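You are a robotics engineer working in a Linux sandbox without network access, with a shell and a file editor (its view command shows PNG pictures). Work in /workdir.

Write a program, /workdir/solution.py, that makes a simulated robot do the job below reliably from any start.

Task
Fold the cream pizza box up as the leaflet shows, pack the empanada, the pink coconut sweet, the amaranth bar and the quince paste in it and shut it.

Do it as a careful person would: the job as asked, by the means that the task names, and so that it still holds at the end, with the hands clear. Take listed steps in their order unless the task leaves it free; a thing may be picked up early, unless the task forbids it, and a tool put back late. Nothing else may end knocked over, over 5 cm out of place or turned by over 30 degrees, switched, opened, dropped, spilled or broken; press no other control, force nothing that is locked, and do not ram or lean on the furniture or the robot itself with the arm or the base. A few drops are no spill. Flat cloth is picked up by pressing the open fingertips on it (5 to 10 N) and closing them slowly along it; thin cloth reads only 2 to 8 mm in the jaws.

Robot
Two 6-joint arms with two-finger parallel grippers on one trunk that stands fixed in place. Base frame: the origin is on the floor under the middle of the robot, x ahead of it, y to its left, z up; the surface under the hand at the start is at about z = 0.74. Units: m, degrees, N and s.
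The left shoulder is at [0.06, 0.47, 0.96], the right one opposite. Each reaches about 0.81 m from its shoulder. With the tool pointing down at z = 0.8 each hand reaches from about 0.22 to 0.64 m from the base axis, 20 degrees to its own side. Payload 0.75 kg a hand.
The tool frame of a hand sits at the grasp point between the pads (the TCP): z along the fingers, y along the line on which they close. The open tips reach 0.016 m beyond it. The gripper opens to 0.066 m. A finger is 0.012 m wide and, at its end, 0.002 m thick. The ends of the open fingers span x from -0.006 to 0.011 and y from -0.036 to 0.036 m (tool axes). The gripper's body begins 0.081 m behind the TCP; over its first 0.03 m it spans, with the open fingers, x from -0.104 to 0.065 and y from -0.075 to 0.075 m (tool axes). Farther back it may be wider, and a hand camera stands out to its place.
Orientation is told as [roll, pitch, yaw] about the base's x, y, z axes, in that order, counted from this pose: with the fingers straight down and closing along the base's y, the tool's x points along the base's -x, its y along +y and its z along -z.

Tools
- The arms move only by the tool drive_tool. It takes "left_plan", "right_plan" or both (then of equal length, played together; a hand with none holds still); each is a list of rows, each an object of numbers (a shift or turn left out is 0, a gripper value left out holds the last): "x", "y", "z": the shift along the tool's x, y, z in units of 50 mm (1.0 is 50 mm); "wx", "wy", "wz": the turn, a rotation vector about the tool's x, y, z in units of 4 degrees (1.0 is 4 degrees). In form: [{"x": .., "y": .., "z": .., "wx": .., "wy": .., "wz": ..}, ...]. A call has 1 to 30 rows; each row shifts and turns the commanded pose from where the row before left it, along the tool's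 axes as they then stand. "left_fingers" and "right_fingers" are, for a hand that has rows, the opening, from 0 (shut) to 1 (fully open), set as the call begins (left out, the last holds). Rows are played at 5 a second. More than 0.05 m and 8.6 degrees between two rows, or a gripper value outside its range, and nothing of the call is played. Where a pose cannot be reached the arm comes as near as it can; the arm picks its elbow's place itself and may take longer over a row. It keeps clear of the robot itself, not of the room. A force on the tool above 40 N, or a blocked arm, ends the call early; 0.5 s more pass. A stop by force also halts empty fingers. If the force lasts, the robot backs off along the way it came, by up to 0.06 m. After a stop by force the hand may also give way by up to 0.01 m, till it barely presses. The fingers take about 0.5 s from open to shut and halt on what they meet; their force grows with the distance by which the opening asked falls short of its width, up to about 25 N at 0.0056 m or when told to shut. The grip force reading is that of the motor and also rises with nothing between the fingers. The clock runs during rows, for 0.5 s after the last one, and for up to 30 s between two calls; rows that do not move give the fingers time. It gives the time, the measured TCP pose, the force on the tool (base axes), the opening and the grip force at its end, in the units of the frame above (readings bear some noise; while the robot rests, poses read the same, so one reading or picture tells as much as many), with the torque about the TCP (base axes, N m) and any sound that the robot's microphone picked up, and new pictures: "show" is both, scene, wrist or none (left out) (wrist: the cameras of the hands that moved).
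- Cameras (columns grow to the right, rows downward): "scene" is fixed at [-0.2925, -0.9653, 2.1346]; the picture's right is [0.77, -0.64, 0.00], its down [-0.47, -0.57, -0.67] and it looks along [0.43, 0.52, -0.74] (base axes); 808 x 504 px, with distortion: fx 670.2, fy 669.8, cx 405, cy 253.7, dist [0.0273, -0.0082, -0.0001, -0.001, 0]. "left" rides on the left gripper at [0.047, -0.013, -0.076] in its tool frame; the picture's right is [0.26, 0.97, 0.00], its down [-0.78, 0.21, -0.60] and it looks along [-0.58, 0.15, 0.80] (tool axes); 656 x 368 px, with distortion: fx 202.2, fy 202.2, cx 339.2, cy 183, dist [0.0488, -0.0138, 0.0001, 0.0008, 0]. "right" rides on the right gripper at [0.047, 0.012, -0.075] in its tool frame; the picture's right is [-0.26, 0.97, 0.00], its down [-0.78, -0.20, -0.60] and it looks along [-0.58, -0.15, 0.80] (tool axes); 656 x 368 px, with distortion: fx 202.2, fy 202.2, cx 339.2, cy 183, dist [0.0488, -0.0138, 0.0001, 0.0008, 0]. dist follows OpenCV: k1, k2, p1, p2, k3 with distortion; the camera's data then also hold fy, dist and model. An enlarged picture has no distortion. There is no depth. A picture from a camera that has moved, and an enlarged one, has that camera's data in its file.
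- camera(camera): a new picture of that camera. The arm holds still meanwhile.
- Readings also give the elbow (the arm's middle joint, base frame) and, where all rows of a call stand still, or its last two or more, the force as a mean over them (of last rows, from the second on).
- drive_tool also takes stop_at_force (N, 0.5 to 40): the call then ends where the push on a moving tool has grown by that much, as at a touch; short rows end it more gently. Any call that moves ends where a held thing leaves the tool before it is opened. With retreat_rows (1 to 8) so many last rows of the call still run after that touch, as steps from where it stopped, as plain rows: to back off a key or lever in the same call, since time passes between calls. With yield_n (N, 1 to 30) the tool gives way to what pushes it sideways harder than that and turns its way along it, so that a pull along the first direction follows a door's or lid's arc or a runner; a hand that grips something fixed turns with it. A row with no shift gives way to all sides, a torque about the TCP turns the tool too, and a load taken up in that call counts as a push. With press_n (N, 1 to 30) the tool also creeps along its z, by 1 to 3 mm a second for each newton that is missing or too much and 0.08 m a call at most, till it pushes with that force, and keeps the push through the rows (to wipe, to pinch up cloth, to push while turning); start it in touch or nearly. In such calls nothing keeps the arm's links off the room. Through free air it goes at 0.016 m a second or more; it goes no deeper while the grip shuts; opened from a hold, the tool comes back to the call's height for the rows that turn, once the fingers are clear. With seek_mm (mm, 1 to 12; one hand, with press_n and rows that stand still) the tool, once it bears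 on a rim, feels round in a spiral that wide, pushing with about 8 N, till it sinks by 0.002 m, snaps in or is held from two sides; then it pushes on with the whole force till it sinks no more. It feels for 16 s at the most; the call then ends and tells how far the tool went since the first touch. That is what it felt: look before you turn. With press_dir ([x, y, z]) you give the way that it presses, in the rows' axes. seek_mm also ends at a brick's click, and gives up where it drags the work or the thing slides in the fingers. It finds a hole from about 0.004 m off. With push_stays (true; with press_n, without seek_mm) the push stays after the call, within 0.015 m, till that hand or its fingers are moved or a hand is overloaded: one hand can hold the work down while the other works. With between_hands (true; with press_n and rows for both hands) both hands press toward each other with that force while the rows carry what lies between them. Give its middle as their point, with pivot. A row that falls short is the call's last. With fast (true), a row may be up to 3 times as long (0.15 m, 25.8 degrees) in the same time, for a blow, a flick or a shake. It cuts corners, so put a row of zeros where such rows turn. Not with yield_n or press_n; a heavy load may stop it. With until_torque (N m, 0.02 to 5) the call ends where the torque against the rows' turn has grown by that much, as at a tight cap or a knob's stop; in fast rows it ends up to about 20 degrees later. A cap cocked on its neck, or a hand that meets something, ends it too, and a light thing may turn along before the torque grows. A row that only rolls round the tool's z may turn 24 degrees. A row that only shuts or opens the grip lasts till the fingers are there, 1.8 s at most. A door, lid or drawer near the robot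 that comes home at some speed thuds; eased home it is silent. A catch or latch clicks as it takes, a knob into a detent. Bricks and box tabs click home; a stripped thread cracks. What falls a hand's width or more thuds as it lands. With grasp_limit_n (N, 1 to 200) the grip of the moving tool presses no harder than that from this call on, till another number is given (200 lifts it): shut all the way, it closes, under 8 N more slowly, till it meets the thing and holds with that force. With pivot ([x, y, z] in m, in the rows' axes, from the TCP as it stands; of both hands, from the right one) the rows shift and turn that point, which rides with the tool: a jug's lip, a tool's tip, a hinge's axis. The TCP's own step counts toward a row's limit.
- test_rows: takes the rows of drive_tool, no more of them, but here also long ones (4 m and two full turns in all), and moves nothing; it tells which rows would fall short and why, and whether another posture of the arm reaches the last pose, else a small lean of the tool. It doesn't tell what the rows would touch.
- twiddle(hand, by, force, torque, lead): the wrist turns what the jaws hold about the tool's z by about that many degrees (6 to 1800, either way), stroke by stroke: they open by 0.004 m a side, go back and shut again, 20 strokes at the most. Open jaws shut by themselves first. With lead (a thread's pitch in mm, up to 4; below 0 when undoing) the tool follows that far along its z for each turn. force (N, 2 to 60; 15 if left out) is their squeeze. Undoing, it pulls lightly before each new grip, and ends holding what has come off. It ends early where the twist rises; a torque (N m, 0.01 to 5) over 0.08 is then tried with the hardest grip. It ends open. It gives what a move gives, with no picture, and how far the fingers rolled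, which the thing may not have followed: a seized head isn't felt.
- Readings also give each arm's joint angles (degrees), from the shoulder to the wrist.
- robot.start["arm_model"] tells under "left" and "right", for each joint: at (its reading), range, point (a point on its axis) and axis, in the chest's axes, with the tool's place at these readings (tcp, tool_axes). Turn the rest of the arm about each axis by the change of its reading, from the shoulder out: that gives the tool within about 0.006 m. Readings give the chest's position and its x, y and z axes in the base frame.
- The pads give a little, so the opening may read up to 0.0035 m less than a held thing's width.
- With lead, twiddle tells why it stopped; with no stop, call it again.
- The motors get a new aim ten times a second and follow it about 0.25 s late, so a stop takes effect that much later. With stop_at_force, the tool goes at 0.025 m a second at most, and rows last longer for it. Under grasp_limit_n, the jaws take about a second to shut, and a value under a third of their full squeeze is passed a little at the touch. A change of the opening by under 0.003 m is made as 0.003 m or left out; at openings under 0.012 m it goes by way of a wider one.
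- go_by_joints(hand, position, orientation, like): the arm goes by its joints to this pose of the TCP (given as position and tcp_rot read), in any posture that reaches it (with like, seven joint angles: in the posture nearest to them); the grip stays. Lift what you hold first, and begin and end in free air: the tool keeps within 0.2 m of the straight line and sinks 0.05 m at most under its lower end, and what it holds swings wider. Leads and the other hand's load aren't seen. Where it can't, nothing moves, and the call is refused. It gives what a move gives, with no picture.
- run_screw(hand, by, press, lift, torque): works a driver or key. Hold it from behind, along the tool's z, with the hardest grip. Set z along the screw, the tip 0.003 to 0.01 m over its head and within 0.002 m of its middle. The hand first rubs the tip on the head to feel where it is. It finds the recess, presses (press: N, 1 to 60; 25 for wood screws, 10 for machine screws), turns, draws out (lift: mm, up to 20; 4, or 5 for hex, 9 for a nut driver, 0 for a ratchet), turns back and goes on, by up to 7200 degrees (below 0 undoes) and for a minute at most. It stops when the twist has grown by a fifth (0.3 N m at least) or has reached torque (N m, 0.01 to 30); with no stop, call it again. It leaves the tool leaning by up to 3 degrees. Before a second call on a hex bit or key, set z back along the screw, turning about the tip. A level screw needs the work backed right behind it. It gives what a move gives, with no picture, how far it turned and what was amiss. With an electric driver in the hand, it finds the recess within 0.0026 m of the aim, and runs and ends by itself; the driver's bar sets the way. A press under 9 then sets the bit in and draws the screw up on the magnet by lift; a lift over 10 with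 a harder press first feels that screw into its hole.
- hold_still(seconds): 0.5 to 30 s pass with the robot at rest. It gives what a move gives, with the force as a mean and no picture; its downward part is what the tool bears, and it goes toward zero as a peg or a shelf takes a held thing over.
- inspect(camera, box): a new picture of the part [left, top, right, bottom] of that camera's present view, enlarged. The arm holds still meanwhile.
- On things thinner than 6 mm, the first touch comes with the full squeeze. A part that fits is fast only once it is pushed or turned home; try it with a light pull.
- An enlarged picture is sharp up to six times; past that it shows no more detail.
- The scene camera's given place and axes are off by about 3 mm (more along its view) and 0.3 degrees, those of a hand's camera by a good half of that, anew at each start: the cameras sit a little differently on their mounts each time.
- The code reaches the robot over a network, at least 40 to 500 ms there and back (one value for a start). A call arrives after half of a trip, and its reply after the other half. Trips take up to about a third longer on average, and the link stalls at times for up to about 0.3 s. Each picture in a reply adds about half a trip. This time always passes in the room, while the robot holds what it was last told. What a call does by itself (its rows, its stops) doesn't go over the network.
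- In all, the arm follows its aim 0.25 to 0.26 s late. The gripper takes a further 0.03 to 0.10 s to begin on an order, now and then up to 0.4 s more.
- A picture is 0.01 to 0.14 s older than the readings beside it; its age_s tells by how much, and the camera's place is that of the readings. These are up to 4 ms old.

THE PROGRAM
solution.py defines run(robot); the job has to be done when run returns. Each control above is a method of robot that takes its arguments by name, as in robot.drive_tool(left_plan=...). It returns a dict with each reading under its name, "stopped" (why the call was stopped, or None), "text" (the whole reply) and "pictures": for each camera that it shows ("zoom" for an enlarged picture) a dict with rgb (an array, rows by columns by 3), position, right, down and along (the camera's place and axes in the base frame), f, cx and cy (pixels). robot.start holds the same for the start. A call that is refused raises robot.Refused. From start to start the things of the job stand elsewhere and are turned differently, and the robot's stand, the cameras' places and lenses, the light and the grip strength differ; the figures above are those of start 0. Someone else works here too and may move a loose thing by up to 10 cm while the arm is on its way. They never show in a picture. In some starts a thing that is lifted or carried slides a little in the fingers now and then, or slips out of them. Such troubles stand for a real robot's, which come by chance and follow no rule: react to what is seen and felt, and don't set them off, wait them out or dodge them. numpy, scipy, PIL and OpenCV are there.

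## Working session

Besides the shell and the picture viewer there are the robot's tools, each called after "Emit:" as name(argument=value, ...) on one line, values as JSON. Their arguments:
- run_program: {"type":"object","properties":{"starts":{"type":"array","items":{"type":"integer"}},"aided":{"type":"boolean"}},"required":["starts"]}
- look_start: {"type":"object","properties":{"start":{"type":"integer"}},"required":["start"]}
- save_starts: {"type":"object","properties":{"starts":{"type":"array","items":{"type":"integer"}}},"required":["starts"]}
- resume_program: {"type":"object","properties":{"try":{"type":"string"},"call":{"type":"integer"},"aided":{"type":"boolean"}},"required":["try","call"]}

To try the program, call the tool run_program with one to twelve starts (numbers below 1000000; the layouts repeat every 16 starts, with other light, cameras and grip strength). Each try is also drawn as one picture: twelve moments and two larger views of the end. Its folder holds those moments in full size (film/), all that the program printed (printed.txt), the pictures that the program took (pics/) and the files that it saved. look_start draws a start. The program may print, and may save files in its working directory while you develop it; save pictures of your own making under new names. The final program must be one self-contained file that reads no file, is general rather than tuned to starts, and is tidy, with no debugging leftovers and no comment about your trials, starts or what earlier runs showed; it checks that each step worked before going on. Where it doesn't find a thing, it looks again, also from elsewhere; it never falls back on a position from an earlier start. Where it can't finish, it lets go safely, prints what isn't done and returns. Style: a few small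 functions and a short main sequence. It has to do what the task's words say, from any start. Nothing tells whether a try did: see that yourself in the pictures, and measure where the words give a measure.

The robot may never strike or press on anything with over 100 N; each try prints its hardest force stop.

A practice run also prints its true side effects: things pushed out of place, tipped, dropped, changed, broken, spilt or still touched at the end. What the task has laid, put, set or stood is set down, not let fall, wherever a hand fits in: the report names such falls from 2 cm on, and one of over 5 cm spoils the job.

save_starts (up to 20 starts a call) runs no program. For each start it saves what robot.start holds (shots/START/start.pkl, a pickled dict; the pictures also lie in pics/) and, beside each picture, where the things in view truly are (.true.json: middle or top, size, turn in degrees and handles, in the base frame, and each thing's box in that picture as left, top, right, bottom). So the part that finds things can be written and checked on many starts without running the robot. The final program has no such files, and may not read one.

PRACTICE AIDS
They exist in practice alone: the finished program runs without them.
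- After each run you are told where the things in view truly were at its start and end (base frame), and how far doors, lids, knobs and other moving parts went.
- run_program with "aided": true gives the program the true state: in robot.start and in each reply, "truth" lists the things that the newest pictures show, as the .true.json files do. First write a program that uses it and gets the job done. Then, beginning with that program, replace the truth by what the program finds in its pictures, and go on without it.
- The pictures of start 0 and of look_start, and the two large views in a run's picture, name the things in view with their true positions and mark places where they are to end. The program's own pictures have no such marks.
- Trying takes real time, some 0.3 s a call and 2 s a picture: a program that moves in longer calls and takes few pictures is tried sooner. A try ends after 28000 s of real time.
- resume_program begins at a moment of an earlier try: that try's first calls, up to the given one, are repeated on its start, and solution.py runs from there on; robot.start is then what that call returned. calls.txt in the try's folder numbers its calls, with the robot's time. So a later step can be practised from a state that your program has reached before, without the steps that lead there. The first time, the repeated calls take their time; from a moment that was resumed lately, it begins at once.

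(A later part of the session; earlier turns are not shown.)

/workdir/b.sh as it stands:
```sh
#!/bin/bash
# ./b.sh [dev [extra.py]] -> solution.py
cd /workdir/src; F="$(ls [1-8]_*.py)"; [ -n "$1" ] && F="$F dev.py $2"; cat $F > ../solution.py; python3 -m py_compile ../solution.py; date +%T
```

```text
truly, at the end (base frame, m): cream pizza box middle [0.406, -0.039, 0.742], turned 2.0 degrees; empanada middle [0.493, -0.386, 0.759], turned -92.0 degrees; cream pizza box inside top [0.406, -0.038, 0.743], turned 2.0 degrees; pink coconut sweet middle [0.406, -0.39, 0.759], turned 178.0 degrees; amaranth bar middle [0.41, -0.287, 0.758], turned -96.0 degrees; quince paste middle [0.494, -0.283, 0.758], turned -88.0 degrees; cream pizza box lid middle [0.401, 0.178, 0.741], turned to 0.0 degrees (shut 90.0, open 0.0); cream pizza box lid flap middle [0.398, 0.279, 0.745], turned to 11.4 degrees (shut 90.0, open 0.0); cream pizza box left lid wing middle [0.305, 0.178, 0.746], turned to 13.3 degrees (shut 90.0, open 0.0); cream pizza box right lid wing middle [0.496, 0.184, 0.745], turned to 10.3 degrees (shut 90.0, open 0.0); cream pizza box back wall middle [0.403, 0.072, 0.742], turned to -0.0 degrees (shut 90.0, open 0.0); cream pizza box left back ear middle [0.298, 0.068, 0.747], turned to 0.1 degrees (shut 90.0, open 0.0); cream pizza box right back ear middle [0.509, 0.074, 0.746], turned to 0.0 degrees (shut 90.0, open 0.0); cream pizza box left front ear middle [0.304, -0.155, 0.747], turned to 0.0 degrees (shut 90.0, open 0.0); cream pizza box inner wall middle [0.411, -0.206, 0.742], turned to -0.0 degrees (shut 90.0, open 0.0); cream pizza box left side middle [0.301, -0.042, 0.747], turned to 13.8 degrees (shut 90.0, open 0.0)
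truly, parts that move: cream pizza box left front ear turns from 90 (shut) to 0 (open) degrees: -0 at the start, -0 to -0 on the way, 0 at the end; cream pizza box left side turns from 90 (shut) to 0 (open) degrees: 0 at the start, 0 to 36 on the way, 13.8 at the end; cream pizza box front wall turns from 90 (shut) to 0 (open) degrees: -0 at the start, -0 to -0 on the way, 0 at the end; cream pizza box wall top turns from 90 (shut) to 0 (open) degrees: -0 at the start, -0 to -0 on the way, -0 at the end; cream pizza box inner wall turns from 90 (shut) to 0 (open) degrees: 0 at the start, 0 to 0 on the way, -0 at the end; cream pizza box left back ear turns from 90 (shut) to 0 (open) degrees: 0 at the start, 0 to 0.1 on the way, 0.1 at the end; cream pizza box right front ear turns from 90 (shut) to 0 (open) degrees: -0 at the start, -0 to -0 on the way, 0 at the end; cream pizza box back wall turns from 90 (shut) to 0 (open) degrees: -0 at the start, -0.1 to -0 on the way, -0 at the end

start 91: the program ran to its end; ended at 609 s after 422 calls; force stops 0; side effects: none; picture: runs/087_start91/film.png
truly, at the start (base frame, m): cream pizza box middle [0.382, 0.055, 0.741], turned 52.0 degrees; empanada middle [0.377, -0.336, 0.759], turned 178.0 degrees; cream pizza box inside top [0.381, 0.056, 0.743], turned 52.0 degrees; pink coconut sweet middle [0.374, -0.249, 0.759], turned 88.0 degrees; amaranth bar middle [0.477, -0.253, 0.758], turned 174.0 degrees; quince paste middle [0.48, -0.337, 0.758], turned -178.0 degrees; cream pizza box left side middle [0.316, -0.028, 0.741], turned to 0.0 degrees (shut 90.0, open 0.0); cream pizza box left back ear middle [0.23, 0.041, 0.741], turned to 0.0 degrees (shut 90.0, open 0.0); cream pizza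 box left front ear middle [0.405, -0.098, 0.741], turned to -0.0 degrees (shut 90.0, open 0.0); cream pizza box back wall middle [0.295, 0.124, 0.741], turned to -0.0 degrees (shut 90.0, open 0.0); sweets board middle [0.427, -0.293, 0.744], turned 88.0 degrees; cream pizza box front wall middle [0.469, -0.014, 0.741], turned to -0.0 degrees (shut 90.0, open 0.0); cream pizza box left lid wing middle [0.15, 0.117, 0.741], turned to 0.0 degrees (shut 90.0, open 0.0); cream pizza box wall top middle [0.491, -0.031, 0.741], turned to -0.0 degrees (shut 90.0, open 0.0); cream pizza box inner wall middle [0.513, -0.048, 0.741], turned to -0.0 degrees (shut 90.0, open 0.0); cream pizza box lid middle [0.212, 0.19, 0.741], turned to -0.0 degrees (shut 90.0, open 0.0)
truly, at the end (base frame, m): cream pizza box middle [0.387, -0.049, 0.742], turned 1.0 degrees; empanada middle [0.374, -0.372, 0.759], turned 180.0 degrees; cream pizza box inside top [0.387, -0.048, 0.743], turned 1.0 degrees; pink coconut sweet middle [0.367, -0.286, 0.759], turned 90.0 degrees; amaranth bar middle [0.47, -0.285, 0.758], turned 177.0 degrees; quince paste middle [0.477, -0.369, 0.758], turned -175.0 degrees; cream pizza box lid middle [0.385, 0.168, 0.741], turned to 0.0 degrees (shut 90.0, open 0.0); cream pizza box lid flap middle [0.384, 0.269, 0.746], turned to 12.1 degrees (shut 90.0, open 0.0); cream pizza box left lid wing middle [0.289, 0.17, 0.745], turned to 10.4 degrees (shut 90.0, open 0.0); cream pizza box right lid wing middle [0.48, 0.172, 0.745], turned to 12.1 degrees (shut 90.0, open 0.0); cream pizza box back wall middle [0.386, 0.062, 0.742], turned to -0.0 degrees (shut 90.0, open 0.0); cream pizza box left back ear middle [0.28, 0.06, 0.746], turned to 0.0 degrees (shut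 90.0, open 0.0); cream pizza box right back ear middle [0.491, 0.062, 0.746], turned to 0.0 degrees (shut 90.0, open 0.0); cream pizza box left side middle [0.281, -0.05, 0.746], turned to 10.6 degrees (shut 90.0, open 0.0); cream pizza box left front ear middle [0.282, -0.163, 0.746], turned to 0.1 degrees (shut 90.0, open 0.0); cream pizza box inner wall middle [0.389, -0.216, 0.742], turned to -0.0 degrees (shut 90.0, open 0.0)
truly, parts that move: cream pizza box left side turns from 90 (shut) to 0 (open) degrees: 0 at the start, 0 to 22.9 on the way, 10.6 at the end; cream pizza box left back ear turns from 90 (shut) to 0 (open) degrees: 0 at the start, 0 to 0 on the way, 0 at the end; cream pizza box left front ear turns from 90 (shut) to 0 (open) degrees: -0 at the start, -0 to 0.1 on the way, 0.1 at the end; cream pizza box back wall turns from 90 (shut) to 0 (open) degrees: -0 at the start, -0.1 to 0.1 on the way, -0 at the end; cream pizza box front wall turns from 90 (shut) to 0 (open) degrees: -0 at the start, -0 to 0.2 on the way, 0 at the end; cream pizza box left lid wing turns from 90 (shut) to 0 (open) degrees: 0 at the start, 0 to 32.4 on the way, 10.4 at the end; cream pizza box wall top turns from 90 (shut) to 0 (open) degrees: -0 at the start, -0.1 to -0 on the way, -0.1 at the end; cream pizza box inner wall turns from 90 (shut) to 0 (open) degrees: -0 at the start, -0 to -0 on the way, -0 at the end

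start 145: the program ran to its end; ended at 500 s after 278 calls; force stops 0; side effects: none; picture: runs/087_start145/film.png
truly, at the start (base frame, m): cream pizza box middle [0.428, 0.063, 0.741], turned 1.0 degrees; empanada middle [0.444, -0.359, 0.759], turned -163.0 degrees; cream pizza box inside top [0.428, 0.065, 0.743], turned 1.0 degrees; pink coconut sweet middle [0.413, -0.279, 0.759], turned 107.0 degrees; amaranth bar middle [0.512, -0.249, 0.758], turned -167.0 degrees; quince paste middle [0.542, -0.328, 0.758], turned -159.0 degrees; cream pizza box left front ear middle [0.323, -0.05, 0.741], turned to -0.0 degrees (shut 90.0, open 0.0); cream pizza box left side middle [0.322, 0.062, 0.741], turned to 0.0 degrees (shut 90.0, open 0.0); cream pizza box front wall middle [0.429, -0.048, 0.741], turned to -0.0 degrees (shut 90.0, open 0.0); cream pizza box wall top middle [0.429, -0.076, 0.741], turned to -0.0 degrees (shut 90.0, open 0.0); sweets board middle [0.478, -0.303, 0.744], turned 107.0 degrees; cream pizza box inner wall middle [0.43, -0.103, 0.741], turned to 0.0 degrees (shut 90.0, open 0.0); cream pizza box left back ear middle [0.321, 0.173, 0.741], turned to 0.0 degrees (shut 90.0, open 0.0); cream pizza box back wall middle [0.427, 0.175, 0.741], turned to -0.0 degrees (shut 90.0, open 0.0); cream pizza box right front ear middle [0.535, -0.048, 0.741], turned to -0.0 degrees (shut 90.0, open 0.0); cream pizza box right side middle [0.534, 0.065, 0.741], turned to 0.0 degrees (shut 90.0, open 0.0)
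truly, at the end (base frame, m): cream pizza box middle [0.4, -0.045, 0.742], turned 0.0 degrees; empanada middle [0.445, -0.378, 0.759], turned -164.0 degrees; cream pizza box inside top [0.4, -0.043, 0.743], turned 0.0 degrees; pink coconut sweet middle [0.414, -0.297, 0.759], turned 106.0 degrees; amaranth bar middle [0.512, -0.268, 0.758], turned -167.0 degrees; quince paste middle [0.543, -0.346, 0.758], turned -159.0 degrees; cream pizza box lid middle [0.401, 0.172, 0.741], turned to 0.0 degrees (shut 90.0, open 0.0); cream pizza box lid flap middle [0.401, 0.273, 0.746], turned to 12.9 degrees (shut 90.0, open 0.0); cream pizza box left lid wing middle [0.305, 0.176, 0.745], turned to 11.0 degrees (shut 90.0, open 0.0); cream pizza box right lid wing middle [0.497, 0.175, 0.745], turned to 11.2 degrees (shut 90.0, open 0.0); cream pizza box back wall middle [0.401, 0.066, 0.742], turned to -0.0 degrees (shut 90.0, open 0.0); cream pizza box left back ear middle [0.295, 0.066, 0.746], turned to 0.1 degrees (shut 90.0, open 0.0); cream pizza box right back ear middle [0.506, 0.065, 0.746], turned to 0.1 degrees (shut 90.0, open 0.0); cream pizza box left side middle [0.295, -0.045, 0.746], turned to 11.2 degrees (shut 90.0, open 0.0); cream pizza box left front ear middle [0.294, -0.157, 0.746], turned to -0.0 degrees (shut 90.0, open 0.0); cream pizza box inner wall middle [0.4, -0.212, 0.742], turned to -0.0 degrees (shut 90.0, open 0.0)
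truly, parts that move: cream pizza box left front ear turns from 90 (shut) to 0 (open) degrees: -0 at the start, -0 to -0 on the way, -0 at the end; cream pizza box left side turns from 90 (shut) to 0 (open) degrees: 0 at the start, 0 to 33 on the way, 11.2 at the end; cream pizza box front wall turns from 90 (shut) to 0 (open) degrees: -0 at the start, -0 to 0.1 on the way, 0.1 at the end; cream pizza box wall top turns from 90 (shut) to 0 (open) degrees: -0 at the start, -0 to -0 on the way, -0 at the end; cream pizza box inner wall turns from 90 (shut) to 0 (open) degrees: 0 at the start, 0 to 0 on the way, -0 at the end; cream pizza box left back ear turns from 90 (shut) to 0 (open) degrees: 0 at the start, 0 to 0.1 on the way, 0.1 at the end; cream pizza box back wall turns from 90 (shut) to 0 (open) degrees: -0 at the start, -0.1 to -0 on the way, -0 at the end; cream pizza box right front ear turns from 90 (shut) to 0 (open) degrees: -0 at the start, -0 to -0 on the way, 0 at the end

start 57: the program ran to its end; ended at 418 s after 260 calls; force stops 0; side effects: none; picture: runs/087_start57/film.png
truly, at the start (base frame, m): cream pizza box middle [0.399, 0.026, 0.741], turned -8.0 degrees; empanada middle [0.413, -0.248, 0.759], turned 102.0 degrees; cream pizza box inside top [0.399, 0.028, 0.743], turned -8.0 degrees; pink coconut sweet middle [0.496, -0.224, 0.759], turned 12.0 degrees; amaranth bar middle [0.517, -0.325, 0.758], turned 98.0 degrees; quince paste middle [0.436, -0.348, 0.758], turned 106.0 degrees; cream pizza box left side middle [0.294, 0.042, 0.741], turned to 0.0 degrees (shut 90.0, open 0.0); cream pizza box back wall middle [0.415, 0.136, 0.741], turned to -0.0 degrees (shut 90.0, open 0.0); cream pizza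 box left back ear middle [0.31, 0.151, 0.741], turned to 0.0 degrees (shut 90.0, open 0.0); cream pizza box front wall middle [0.383, -0.084, 0.741], turned to -0.0 degrees (shut 90.0, open 0.0); cream pizza box left front ear middle [0.278, -0.07, 0.741], turned to -0.0 degrees (shut 90.0, open 0.0); cream pizza box right side middle [0.504, 0.011, 0.741], turned to 0.0 degrees (shut 90.0, open 0.0); cream pizza box wall top middle [0.379, -0.112, 0.741], turned to -0.0 degrees (shut 90.0, open 0.0); sweets board middle [0.466, -0.286, 0.744], turned 12.0 degrees; cream pizza box right back ear middle [0.52, 0.12, 0.741], turned to 0.0 degrees (shut 90.0, open 0.0); cream pizza box inner wall middle [0.375, -0.139, 0.741], turned to 0.0 degrees (shut 90.0, open 0.0)
truly, at the end (base frame, m): cream pizza box middle [0.398, -0.046, 0.742], turned 3.0 degrees; empanada middle [0.418, -0.296, 0.759], turned 99.0 degrees; cream pizza box inside top [0.398, -0.044, 0.743], turned 3.0 degrees; pink coconut sweet middle [0.502, -0.274, 0.759], turned 10.0 degrees; amaranth bar middle [0.519, -0.375, 0.758], turned 96.0 degrees; quince paste middle [0.438, -0.397, 0.758], turned 104.0 degrees; cream pizza box lid middle [0.386, 0.171, 0.741], turned to 0.0 degrees (shut 90.0, open 0.0); cream pizza box lid flap middle [0.381, 0.272, 0.746], turned to 11.8 degrees (shut 90.0, open 0.0); cream pizza box left lid wing middle [0.29, 0.169, 0.745], turned to 10.9 degrees (shut 90.0, open 0.0); cream pizza box right lid wing middle [0.481, 0.18, 0.746], turned to 13.7 degrees (shut 90.0, open 0.0); cream pizza box back wall middle [0.392, 0.066, 0.742], turned to -0.0 degrees (shut 90.0, open 0.0); cream pizza box left back ear middle [0.286, 0.059, 0.746], turned to 0.0 degrees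 (shut 90.0, open 0.0); cream pizza box right back ear middle [0.497, 0.071, 0.746], turned to 0.0 degrees (shut 90.0, open 0.0); cream pizza box left front ear middle [0.298, -0.163, 0.746], turned to 0.0 degrees (shut 90.0, open 0.0); cream pizza box left side middle [0.292, -0.051, 0.746], turned to 11.0 degrees (shut 90.0, open 0.0); cream pizza box inner wall middle [0.407, -0.212, 0.742], turned to -0.1 degrees (shut 90.0, open 0.0)
truly, parts that move: cream pizza box left side turns from 90 (shut) to 0 (open) degrees: 0 at the start, 0 to 33.5 on the way, 11 at the end; cream pizza box back wall turns from 90 (shut) to 0 (open) degrees: -0 at the start, -0 to 0.1 on the way, -0 at the end; cream pizza box left back ear turns from 90 (shut) to 0 (open) degrees: 0 at the start, 0 to 0 on the way, 0 at the end; cream pizza box front wall turns from 90 (shut) to 0 (open) degrees: -0 at the start, -0 to 0.1 on the way, 0.1 at the end; cream pizza box left front ear turns from 90 (shut) to 0 (open) degrees: -0 at the start, -0 to -0 on the way, 0 at the end; cream pizza box right side turns from 90 (shut) to 0 (open) degrees: 0 at the start, 0 to 33.8 on the way, 11 at the end; cream pizza box wall top turns from 90 (shut) to 0 (open) degrees: -0 at the start, -0.1 to -0 on the way, -0.1 at the end; cream pizza box right back ear turns from 90 (shut) to 0 (open) degrees: 0 at the start, 0 to 0 on the way, 0 at the end

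start 63: the program ran to its end; ended at 623 s after 356 calls; force stops 0; side effects: none; picture: runs/087_start63/film.png
truly, at the start (base frame, m): cream pizza box middle [0.432, 0.029, 0.741], turned 24.0 degrees; empanada middle [0.419, -0.283, 0.759], turned 46.0 degrees; cream pizza box inside top [0.431, 0.03, 0.743], turned 24.0 degrees; pink coconut sweet middle [0.486, -0.339, 0.759], turned -44.0 degrees; amaranth bar middle [0.414, -0.413, 0.758], turned 42.0 degrees; quince paste middle [0.349, -0.359, 0.758], turned 50.0 degrees; cream pizza box left side middle [0.335, -0.015, 0.741], turned to 0.0 degrees (shut 90.0, open 0.0); cream pizza box left back ear middle [0.29, 0.086, 0.741], turned to 0.0 degrees (shut 90.0, open 0.0); cream pizza box left front ear middle [0.382, -0.117, 0.741], turned to -0.0 degrees (shut 90.0, open 0.0); cream pizza box back wall middle [0.386, 0.13, 0.741], turned to -0.0 degrees (shut 90.0, open 0.0); cream pizza box front wall middle [0.478, -0.073, 0.741], turned to -0.0 degrees (shut 90.0, open 0.0); cream pizza box wall top middle [0.489, -0.098, 0.741], turned to -0.0 degrees (shut 90.0, open 0.0); sweets board middle [0.418, -0.349, 0.744], turned -44.0 degrees; cream pizza box left lid wing middle [0.253, 0.19, 0.741], turned to 0.0 degrees (shut 90.0, open 0.0); cream pizza box inner wall middle [0.501, -0.123, 0.741], turned to 0.0 degrees (shut 90.0, open 0.0); cream pizza box right side middle [0.528, 0.073, 0.741], turned to -0.0 degrees (shut 90.0, open 0.0)
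truly, at the end (base frame, m): cream pizza box middle [0.394, -0.04, 0.742], turned 4.0 degrees; empanada middle [0.418, -0.294, 0.759], turned 46.0 degrees; cream pizza box inside top [0.394, -0.039, 0.743], turned 4.0 degrees; pink coconut sweet middle [0.485, -0.349, 0.759], turned -44.0 degrees; amaranth bar middle [0.413, -0.423, 0.758], turned 42.0 degrees; quince paste middle [0.348, -0.37, 0.758], turned 50.0 degrees; cream pizza box lid middle [0.378, 0.176, 0.741], turned to 0.0 degrees (shut 90.0, open 0.0); cream pizza box lid flap middle [0.37, 0.277, 0.746], turned to 12.4 degrees (shut 90.0, open 0.0); cream pizza box left lid wing middle [0.282, 0.172, 0.746], turned to 12.9 degrees (shut 90.0, open 0.0); cream pizza box right lid wing middle [0.473, 0.187, 0.744], turned to 8.9 degrees (shut 90.0, open 0.0); cream pizza box back wall middle [0.386, 0.071, 0.742], turned to -0.0 degrees (shut 90.0, open 0.0); cream pizza box left back ear middle [0.28, 0.062, 0.746], turned to 0.0 degrees (shut 90.0, open 0.0); cream pizza box right back ear middle [0.491, 0.078, 0.747], turned to 0.0 degrees (shut 90.0, open 0.0); cream pizza box left front ear middle [0.297, -0.16, 0.746], turned to 0.0 degrees (shut 90.0, open 0.0); cream pizza box left side middle [0.289, -0.048, 0.746], turned to 10.9 degrees (shut 90.0, open 0.0); cream pizza box inner wall middle [0.407, -0.207, 0.742], turned to 0.0 degrees (shut 90.0, open 0.0)
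truly, parts that move: cream pizza box left side turns from 90 (shut) to 0 (open) degrees: 0 at the start, 0 to 29.7 on the way, 10.9 at the end; cream pizza box left back ear turns from 90 (shut) to 0 (open) degrees: 0 at the start, 0 to 0.1 on the way, 0 at the end; cream pizza box left front ear turns from 90 (shut) to 0 (open) degrees: -0 at the start, -0 to -0 on the way, 0 at the end; cream pizza box back wall turns from 90 (shut) to 0 (open) degrees: -0 at the start, -0.1 to 0.1 on the way, -0 at the end; cream pizza box front wall turns from 90 (shut) to 0 (open) degrees: -0 at the start, -0 to 0.2 on the way, 0.2 at the end; cream pizza box wall top turns from 90 (shut) to 0 (open) degrees: -0 at the start, -0 to -0 on the way, 0 at the end; cream pizza box left lid wing turns from 90 (shut) to 0 (open) degrees: 0 at the start, 0 to 33.5 on the way, 12.9 at the end; cream pizza box inner wall turns from 90 (shut) to 0 (open) degrees: 0 at the start, 0 to 0 on the way, 0 at the end
```

```bash
cd /workdir && for D in runs/087_*/; do echo $D $(grep -E 'VARIANT|MISHAP' $D/log.txt | sed 's/VARIANT/|/' | cut -c1-60); done
```

```text
runs/087_start145/ | right side 0 11.6 | left side 0 11.2 | right wing 0 1.6 | right wing 1 11.2 | flap 0 12.9 | left wing 0 2.6 | left wing 1 11.0
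runs/087_start149/ | right side 0 13.4 | left side 0 10.9 MISHAP the box does not slide to its working place bring:870
runs/087_start204/ | right side 0 11.7 | left side 0 12.2 | right wing 0 11.8 | flap 0 11.8 | left wing 0 12.0
runs/087_start208/ | right side 0 10.9 | left side 0 11.8 | right wing 0 10.2 | flap 0 11.7 | left wing 0 12.6
runs/087_start211/ | right side 0 11.1 | left side 0 11.1 | right wing 0 10.7 | flap 0 9.2 | left wing 0 11.6
runs/087_start222/ | right side 0 8.4 | left side 0 7.1 | right wing 0 12.1 | flap 0 12.2 MISHAP the left hand was stopped play:260<move:251<crimp:908
runs/087_start57/ | right side 0 3.0 | right side 1 11.0 | left side 0 11.0 | right wing 0 13.7 | flap 0 11.8 | left wing 0 10.9
runs/087_start63/ | right side 0 0.1 | right side 1 0.7 | right side 2 11.9 | left side 0 10.9 | right wing 0 0.9 | right wing 1 8.9 | flap 0 12.4 | left wing 0 0.1 | left wing 1 12.9
runs/087_start91/ | right side 0 3.4 | right side 1 9.5 | left side 0 10.6 | right wing 0 3.8 | right wing 1 12.1 | flap 0 12.1 | left wing 0 10.4
runs/087_start96/ | right side 0 10.2 | left side 0 13.8 | right wing 0 10.3 | flap 0 11.4 | left wing 0 13.3
```

```bash
cd /workdir; grep 'crimp:WL' runs/087_start222/trace.txt | tail -9 | cut -c1-190; sed -n 900,912p solution.py; grep 'crimp:' runs/087_start63/trace.txt | grep -E ':(902) ' | head -12 | cut -c8-140
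```

```text
 364.3 crimp:WL:738 l3 +[-57,240,12.5] -[-123,240,9.0] w65.9 g0 F[0,-2,4] |F|5/1  
 365.5 crimp:WL:898 l3 +[-57,240,3.9] -[-122,240,0.4] w65.9 g0 F[1,1,15] |F|15/1  
 366.3 crimp:WL:899 l1 +[-57,240,3.8] -[-122,240,0.5] w65.7 g0 F[1,-1,28] |F|29/1  
 368.1 crimp:WL:902 l6 +[-62,240,3.3] -[-118,240,0.5] w56.0 g12 F[-15,10,25] |F|31/1  box379,-41,1 
 369.9 crimp:WL:902 l6 +[-61,240,3.2] -[-117,240,1.3] w55.6 g11 F[-13,9,25] |F|29/0 WL1 
 371.4 crimp:WL:902 l2 +[-61,240,3.2] -[-116,240,8.5] w55.2 g13 F[-15,10,25] |F|30/0 WL12 
 372.4 crimp:WL:902 l2 +[-61,240,3.6] -[-114,240,15.8] w54.3 g11 F[-15,9,24] |F|30/1 WL22 
 373.9 crimp:WL:902 l2 +[-61,239,3.4] -[-110,240,22.6] w53.1 g11 F[-17,10,25] |F|32/1 WL33 
 374.7 crimp:WL:908 l3 +[-62,239,3.5] -[-117,240,24.9] w58.5 g0 F[-3,1,4] |F|5/1 WL11 stopped in row 1 (left hand): the force 
    for angle in [start, *np.linspace(start + 1.5, end, 4)]:
        roll, opening = jaws(angle)
        arm.move(at(roll, opening - 2), rate=4, push=push, grip=opening - squeeze, rest=5 * (angle < start + 2))
    caught, rest = arm.grip > 2, max(sprung_back(end), start)
    if end > 40:
        arm.move(arm.goal, push=0.8 * push, rest=8)
    for angle in np.linspace(end, rest + 6, int(np.ceil((end - rest) / 26)) + 1)[1:]:
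        roll, opening = jaws(angle)
        arm.move(at(roll, opening - 1), rate=4, push=-8 * Z, grip=opening - 1)
    arm.move(at(roll, opening, 4), grip=opening + 3, rest=1)
    opening = min(opening + 10, 66)
    free = at(roll, opening, 5) @ pose([0, 0, -on_pad - 12])
    arm.move([at(roll, opening, 5), free, up(free, 30)], step=12, grip=opening)
crimp:SR:902 l6 +[130,58,0.3] -[72,58,3.0] w58.5 g12 F[17,-7,18] |F|26/7  
crimp:SR:902 l6 +[130,58,1.4] -[72,58,3.1] w58.1 g12 F[15,-6,17] |F|24/6 SR1 
crimp:SR:902 l3 +[129,58,9.9] -[72,57,3.3] w57.7 g10 F[18,-8,15] |F|25/5 SR11 box397,122,3 
crimp:SR:902 l3 +[115,58,15.2] -[72,57,3.6] w44.0 g0 F[9,-7,19] |F|22/6 SR0 box395,122,3 
crimp:SR:902 l3 +[112,58,22.0] -[72,57,3.9] w43.3 g0 F[7,-7,20] |F|22/5  
crimp:SR:902 l6 +[130,56,0.4] -[81,56,3.2] w49.2 g6 F[12,-4,13] |F|19/3  box392,122,3 
crimp:SR:902 l6 +[129,56,1.1] -[81,56,3.3] w48.5 g4 F[18,-8,15] |F|24/3  box390,121,3 
crimp:SR:902 l3 +[130,56,8.3] -[81,56,3.5] w48.5 g4 F[18,-8,15] |F|24/3 SR9 box388,121,4 
crimp:SR:902 l3 +[123,56,14.2] -[81,56,3.7] w43.3 g0 F[15,-8,16] |F|23/3 SR1 box384,122,4 
crimp:SR:902 l3 +[121,56,21.0] -[82,56,3.8] w42.5 g0 F[12,-8,16] |F|21/2  
crimp:SR:902 l6 +[129,55,1.0] -[68,55,3.1] w61.4 g12 F[13,-8,16] |F|22/1  
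crimp:SR:902 l6 +[130,55,1.6] -[68,55,3.0] w61.4 g12 F[17,-10,17] |F|26/1  
```

```bash
cd /workdir && diff -r tmp/src_081 src | grep -v x_crimp | head -60; ./b.sh; cp solution.py tmp/solution_088.py; md5sum solution.py; rm -rf runs/08[2-7]*/data; cat tmp/final.py
```

```text
diff -r tmp/src_081/6_fold.py src/6_fold.py
141c141
<     for angle in np.linspace(start, end, int(np.ceil((end - start) / 18)) + 1):
---
>     for angle in [start, *np.linspace(start + 1.5, end, 4)]:
143c143
<         arm.move(at(roll, opening - 2), rate=4, push=push, grip=opening - squeeze, rest=5 * (angle == start))
---
>         arm.move(at(roll, opening - 2), rate=4, push=push, grip=opening - squeeze, rest=5 * (angle < start + 2))
diff -r tmp/src_081/7_food.py src/7_food.py
20,21c20,21
<          Food('pink coconut sweet', arc([23, 23], 345), 1, 'red', False, 0.55, (-27, -36), 8),
<          Food('quince paste', oblong(50, 36), 180, 'red', True, 0.6, (32, -35), 8)]
---
>          Food('pink coconut sweet', arc([23, 23], 345), 1, 'red', False, 0.55, (-27, -38), 8),
>          Food('quince paste', oblong(50, 36), 180, 'red', True, 0.6, (32, -38), 8)]
153c153
<         seen = locate(arm.view(), food, above, 24)
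---
>         seen = locate(arm.view(), food, above, 32)
163,167c163,167
<     outline = lambda each, T: apply(inv(box.T) @ T, np.insert(each.top, 2, 0, axis=1))[:, :2].astype(np.float32)
<     to_come = [each for each in FOODS if each.name not in box.contents | {food.name}]
<     overlaps = [cv2.intersectConvexConvex(outline(food, T), outline(each, seat(box, each)))[0] for each in to_come]
<     u, v = outline(food, T).T
<     return np.abs(u).max() < 72 and -70 < v.min() and v.max() < 88 and sum(overlaps) < 30
---
>     outline = lambda top, T: apply(inv(box.T) @ T, np.insert(top, 2, 0, axis=1))[:, :2].astype(np.float32)
>     wanted = [outline(1.25 * each.top, seat(box, each)) for each in FOODS if each.name not in box.contents | {food.name}]
>     overlap = sum(cv2.intersectConvexConvex(outline(food.top, T), place)[0] for place in wanted)
>     u, v = outline(food.top, T).T
>     return np.abs(u).max() < 72 and -72 < v.min() and v.max() < 88 and overlap < 30
211c211
<             if food.name in box.contents and (packed(arm.view(), box, food) or not missing(arm, box, [food])):
---
>             if food.name in box.contents and not missing(arm, box, [food]):
1a2,7
> def trial(left, box, panels):
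>     for name, side, v in panels:
>         box.working = [name]
>         for k in range(3):
>             crimp(left, box, name, k, side, v); log('VARIANT', name, k, true_angles()[NAMES.index(name)])
>             if true_angles()[NAMES.index(name)] > 4: break
3c9,14
<     bring(left, box, LID_PLACE)
---
>     if not D.get('ready'):
>         bring(left, box, LID_PLACE)
>         park(right)
>     trial(left, box, (('right wing', 1, 240), ('flap', 1, None), ('left wing', -1, 240)))
> def fold_sides(left, right, box):
>     bring(left, box, SIDES_PLACE)
5,10c16,20
<     box.working = ['left wing']
<     for k in VARIANTS:
<         crimp(left, box, 'left wing', **dict(dict(side=-1, v=240), **k)); log('VARIANT', k, true_angles()[NAMES.index('left wing')])
<         if true_angles()[NAMES.index('left wing')] > 5: break
< VARIANTS = [dict(), dict(dip=-1.0), dict(v=225), dict(grip=13), dict(dip=1.3), dict(dip=2.5), dict(pitch=5)]
< STEPS[6] = (fold_lid_panels, ''); STOP, MISHAPS = 'fold_lid_panels', 0
---
10:14:51
d4db7f8893ad655260056a1d08a080d2  solution.py
"""final.py RUN: the view into the box before the lid is swung, and the last view, for each start"""
import sys,glob,cv2,numpy as np
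ims=[]
for r in sorted(glob.glob('/workdir/runs/%s_start*'%sys.argv[1])):
    R=sorted(glob.glob(r+'/pics/*_right.png'),key=lambda f:int(f.split('/')[-1].split('_')[0]))
    a,b=(cv2.imread(f)[0:260,150:540] for f in (R[-5],R[-1]))
    im=cv2.resize(np.hstack([a,b]),None,fx=.66,fy=.66,interpolation=cv2.INTER_AREA); cv2.putText(im,r.split('start')[1],(4,16),0,.6,(0,255,255),2); ims.append(im)
while len(ims)%3: ims.append(0*ims[0])
cv2.imwrite('/workdir/tmp/final_%s.png'%sys.argv[1],np.vstack([np.hstack(ims[i:i+3]) for i in range(0,len(ims),3)]))
```

Emit:
run_program(starts=[230,231,232,233,234,235,236,237,238,239,240,241])

```text
start 230: the program ran to its end; ended at 1665 s after 816 calls; force stops 0; side effects: none; picture: runs/088_start230/film.png
truly, at the start (base frame, m): cream pizza box middle [0.402, 0.051, 0.741], turned 5.0 degrees; empanada middle [0.54, -0.337, 0.759], turned -75.0 degrees; cream pizza box inside top [0.402, 0.053, 0.743], turned 5.0 degrees; pink coconut sweet middle [0.458, -0.366, 0.759], turned -165.0 degrees; amaranth bar middle [0.431, -0.267, 0.758], turned -79.0 degrees; quince paste middle [0.51, -0.238, 0.758], turned -71.0 degrees; cream pizza box left side middle [0.296, 0.042, 0.741], turned to 0.0 degrees (shut 90.0, open 0.0); cream pizza box left front ear middle [0.306, -0.07, 0.741], turned to -0.0 degrees (shut 90.0, open 0.0); cream pizza box front wall middle [0.412, -0.06, 0.741], turned to -0.0 degrees (shut 90.0, open 0.0); cream pizza box wall top middle [0.414, -0.088, 0.741], turned to -0.0 degrees (shut 90.0, open 0.0); cream pizza box inner wall middle [0.417, -0.115, 0.741], turned to 0.0 degrees (shut 90.0, open 0.0); cream pizza box left back ear middle [0.287, 0.152, 0.741], turned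 to 0.0 degrees (shut 90.0, open 0.0); cream pizza box back wall middle [0.392, 0.162, 0.741], turned to -0.0 degrees (shut 90.0, open 0.0); cream pizza box right side middle [0.508, 0.06, 0.741], turned to 0.0 degrees (shut 90.0, open 0.0); cream pizza box right front ear middle [0.517, -0.052, 0.741], turned to -0.0 degrees (shut 90.0, open 0.0); cream pizza box right back ear middle [0.498, 0.171, 0.741], turned to 0.0 degrees (shut 90.0, open 0.0)
truly, at the end (base frame, m): cream pizza box inside top [0.387, -0.056, 0.743], turned 0.0 degrees; cream pizza box wall top middle [0.387, -0.141, 0.791], turned to 86.3 degrees (shut 90.0, open 0.0); cream pizza box front wall middle [0.387, -0.144, 0.766], turned to 89.4 degrees (shut 90.0, open 0.0); cream pizza box lid flap middle [0.387, -0.132, 0.769], turned to 86.7 degrees (shut 90.0, open 0.0); cream pizza box lid middle [0.387, -0.05, 0.79], turned to 92.9 degrees (shut 90.0, open 0.0); cream pizza box left lid wing middle [0.311, -0.053, 0.771], turned to 92.7 degrees (shut 90.0, open 0.0); cream pizza box left side middle [0.305, -0.057, 0.766], turned to 89.3 degrees (shut 90.0, open 0.0); sweets board middle [0.485, -0.302, 0.744], turned -165.0 degrees; cream pizza box right lid wing middle [0.463, -0.053, 0.771], turned to 94.7 degrees (shut 90.0, open 0.0); cream pizza box right side middle [0.469, -0.057, 0.766], turned to 90.1 degrees (shut 90.0, open 0.0); cream pizza box back wall middle [0.387, 0.03, 0.766], turned to 87.5 degrees (shut 90.0, open 0.0)
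truly, parts that move: cream pizza box left side turns from 90 (shut) to 0 (open) degrees: 0 at the start, 0 to 141.2 on the way, 89.3 at the end; cream pizza box left front ear turns from 90 (shut) to 0 (open) degrees: -0 at the start, -25.3 to 137.2 on the way, 89.6 at the end; cream pizza box front wall turns from 90 (shut) to 0 (open) degrees: -0 at the start, -0.1 to 90.6 on the way, 89.4 at the end; cream pizza box wall top turns from 90 (shut) to 0 (open) degrees: -0 at the start, -0.9 to 88.1 on the way, 86.3 at the end; cream pizza box inner wall turns from 90 (shut) to 0 (open) degrees: 0 at the start, 0 to 147.4 on the way, 92.9 at the end; cream pizza box left back ear turns from 90 (shut) to 0 (open) degrees: 0 at the start, -13.8 to 153.1 on the way, 89.5 at the end; cream pizza box back wall turns from 90 (shut) to 0 (open) degrees: -0 at the start, -0.1 to 90.5 on the way, 87.5 at the end; cream pizza box right side turns from 90 (shut) to 0 (open) degrees: 0 at the start, 0 to 141.6 on the way, 90.1 at the end
The box is folded, packed and shut.

start 231: the program ran to its end; ended at 1563 s after 822 calls; force stops 0; side effects: none; picture: runs/088_start231/film.png
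truly, at the start (base frame, m): cream pizza box middle [0.465, 0.104, 0.741], turned 1.0 degrees; empanada middle [0.337, -0.304, 0.759], turned -177.0 degrees; cream pizza box inside top [0.465, 0.106, 0.743], turned 1.0 degrees; pink coconut sweet middle [0.326, -0.218, 0.759], turned 93.0 degrees; amaranth bar middle [0.429, -0.213, 0.758], turned 179.0 degrees; quince paste middle [0.44, -0.296, 0.758], turned -173.0 degrees; cream pizza box left front ear middle [0.362, -0.011, 0.741], turned to -0.0 degrees (shut 90.0, open 0.0); cream pizza box left side middle [0.359, 0.102, 0.741], turned to 0.0 degrees (shut 90.0, open 0.0); cream pizza box front wall middle [0.468, -0.007, 0.741], turned to -0.0 degrees (shut 90.0, open 0.0); sweets board middle [0.383, -0.257, 0.744], turned 93.0 degrees; cream pizza box wall top middle [0.469, -0.035, 0.741], turned to -0.0 degrees (shut 90.0, open 0.0); cream pizza box inner wall middle [0.469, -0.062, 0.741], turned to 0.0 degrees (shut 90.0, open 0.0); cream pizza box left back ear middle [0.356, 0.212, 0.741], turned to 0.0 degrees (shut 90.0, open 0.0); cream pizza box back wall middle [0.462, 0.216, 0.741], turned to -0.0 degrees (shut 90.0, open 0.0); cream pizza box right front ear middle [0.574, -0.005, 0.741], turned to -0.0 degrees (shut 90.0, open 0.0); cream pizza box right side middle [0.571, 0.107, 0.741], turned to 0.0 degrees (shut 90.0, open 0.0)
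truly, at the end (base frame, m): cream pizza box inside top [0.398, -0.051, 0.743], turned 2.0 degrees; cream pizza box wall top middle [0.401, -0.136, 0.791], turned to 88.1 degrees (shut 90.0, open 0.0); sweets board middle [0.383, -0.257, 0.744], turned 93.0 degrees; cream pizza box front wall middle [0.401, -0.139, 0.766], turned to 89.4 degrees (shut 90.0, open 0.0); cream pizza box inner wall middle [0.401, -0.132, 0.767], turned to 91.0 degrees (shut 90.0, open 0.0); cream pizza box lid flap middle [0.401, -0.128, 0.768], turned to 86.5 degrees (shut 90.0, open 0.0); cream pizza box left lid wing middle [0.322, -0.052, 0.77], turned to 93.4 degrees (shut 90.0, open 0.0); cream pizza box left side middle [0.316, -0.056, 0.766], turned to 89.5 degrees (shut 90.0, open 0.0); cream pizza box lid middle [0.397, -0.046, 0.789], turned to 93.2 degrees (shut 90.0, open 0.0); cream pizza box right lid wing middle [0.471, -0.045, 0.771], turned to 99.0 degrees (shut 90.0, open 0.0); cream pizza box right side middle [0.479, -0.049, 0.766], turned to 89.3 degrees (shut 90.0, open 0.0); cream pizza box back wall middle [0.394, 0.035, 0.766], turned to 87.5 degrees (shut 90.0, open 0.0)
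truly, parts that move: cream pizza box left front ear turns from 90 (shut) to 0 (open) degrees: -0 at the start, -27.5 to 136.5 on the way, 89.6 at the end; cream pizza box left side turns from 90 (shut) to 0 (open) degrees: 0 at the start, 0 to 140.9 on the way, 89.5 at the end; cream pizza box front wall turns from 90 (shut) to 0 (open) degrees: -0 at the start, -0.1 to 90.6 on the way, 89.4 at the end; cream pizza box wall top turns from 90 (shut) to 0 (open) degrees: -0 at the start, -0 to 90 on the way, 88.1 at the end; cream pizza box inner wall turns from 90 (shut) to 0 (open) degrees: 0 at the start, 0 to 152.4 on the way, 91 at the end; cream pizza box left back ear turns from 90 (shut) to 0 (open) degrees: 0 at the start, -13.2 to 152 on the way, 89.4 at the end; cream pizza box back wall turns from 90 (shut) to 0 (open) degrees: -0 at the start, -0.1 to 90.5 on the way, 87.5 at the end; cream pizza box right front ear turns from 90 (shut) to 0 (open) degrees: -0 at the start, -26.3 to 140.3 on the way, 89.6 at the end
The box is folded, packed and shut.

start 232: the program ran to its end; ended at 1413 s after 854 calls; force stops 0; side effects: none; picture: runs/088_start232/film.png
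truly, at the start (base frame, m): cream pizza box middle [0.471, 0.051, 0.741], turned 9.0 degrees; empanada middle [0.388, -0.271, 0.759], turned 93.0 degrees; cream pizza box inside top [0.471, 0.053, 0.743], turned 9.0 degrees; pink coconut sweet middle [0.474, -0.259, 0.759], turned 3.0 degrees; amaranth bar middle [0.48, -0.362, 0.758], turned 89.0 degrees; quince paste middle [0.396, -0.374, 0.758], turned 97.0 degrees; cream pizza box left side middle [0.366, 0.034, 0.741], turned to -0.0 degrees (shut 90.0, open 0.0); cream pizza box left back ear middle [0.349, 0.144, 0.741], turned to 0.0 degrees (shut 90.0, open 0.0); cream pizza box left front ear middle [0.384, -0.077, 0.741], turned to -0.0 degrees (shut 90.0, open 0.0); cream pizza box back wall middle [0.453, 0.161, 0.741], turned to -0.0 degrees (shut 90.0, open 0.0); sweets board middle [0.435, -0.316, 0.744], turned 3.0 degrees; cream pizza box front wall middle [0.488, -0.059, 0.741], turned to -0.0 degrees (shut 90.0, open 0.0); cream pizza box left lid wing middle [0.341, 0.254, 0.741], turned to 0.0 degrees (shut 90.0, open 0.0); cream pizza box wall top middle [0.493, -0.086, 0.741], turned to -0.0 degrees (shut 90.0, open 0.0); cream pizza box inner wall middle [0.497, -0.114, 0.741], turned to 0.0 degrees (shut 90.0, open 0.0); cream pizza box right side middle [0.576, 0.068, 0.741], turned to -0.0 degrees (shut 90.0, open 0.0)
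truly, at the end (base frame, m): cream pizza box inside top [0.412, -0.043, 0.743], turned 4.0 degrees; cream pizza box wall top middle [0.419, -0.128, 0.791], turned to 86.8 degrees (shut 90.0, open 0.0); cream pizza box front wall middle [0.419, -0.131, 0.766], turned to 89.4 degrees (shut 90.0, open 0.0); cream pizza box lid flap middle [0.418, -0.12, 0.77], turned to 87.0 degrees (shut 90.0, open 0.0); sweets board middle [0.435, -0.316, 0.744], turned 3.0 degrees; cream pizza box left lid wing middle [0.336, -0.046, 0.771], turned to 91.2 degrees (shut 90.0, open 0.0); cream pizza box left side middle [0.331, -0.051, 0.766], turned to 90.1 degrees (shut 90.0, open 0.0); cream pizza box lid middle [0.412, -0.037, 0.79], turned to 92.7 degrees (shut 90.0, open 0.0); cream pizza box right lid wing middle [0.489, -0.035, 0.771], turned to 89.8 degrees (shut 90.0, open 0.0); cream pizza box right side middle [0.494, -0.039, 0.766], turned to 89.2 degrees (shut 90.0, open 0.0); cream pizza box back wall middle [0.406, 0.043, 0.766], turned to 87.4 degrees (shut 90.0, open 0.0)
truly, parts that move: cream pizza box left side turns from 90 (shut) to 0 (open) degrees: -0 at the start, -0 to 140.7 on the way, 90.1 at the end; cream pizza box left back ear turns from 90 (shut) to 0 (open) degrees: 0 at the start, -12.8 to 153.3 on the way, 89.4 at the end; cream pizza box left front ear turns from 90 (shut) to 0 (open) degrees: -0 at the start, -22.7 to 138 on the way, 89.6 at the end; cream pizza box back wall turns from 90 (shut) to 0 (open) degrees: -0 at the start, -0.1 to 90.5 on the way, 87.4 at the end; cream pizza box front wall turns from 90 (shut) to 0 (open) degrees: -0 at the start, -0.1 to 90.6 on the way, 89.4 at the end; cream pizza box left lid wing turns from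 90 (shut) to 0 (open) degrees: 0 at the start, 0 to 155.5 on the way, 91.2 at the end; cream pizza box wall top turns from 90 (shut) to 0 (open) degrees: -0 at the start, -0 to 88.6 on the way, 86.8 at the end; cream pizza box inner wall turns from 90 (shut) to 0 (open) degrees: 0 at the start, -0.1 to 143.4 on the way, 92.3 at the end
The box is folded, packed and shut.

start 233: the program ran to its end; ended at 1467 s after 873 calls; force stops 2, the hardest at 40 N; side effects: none; picture: runs/088_start233/film.png
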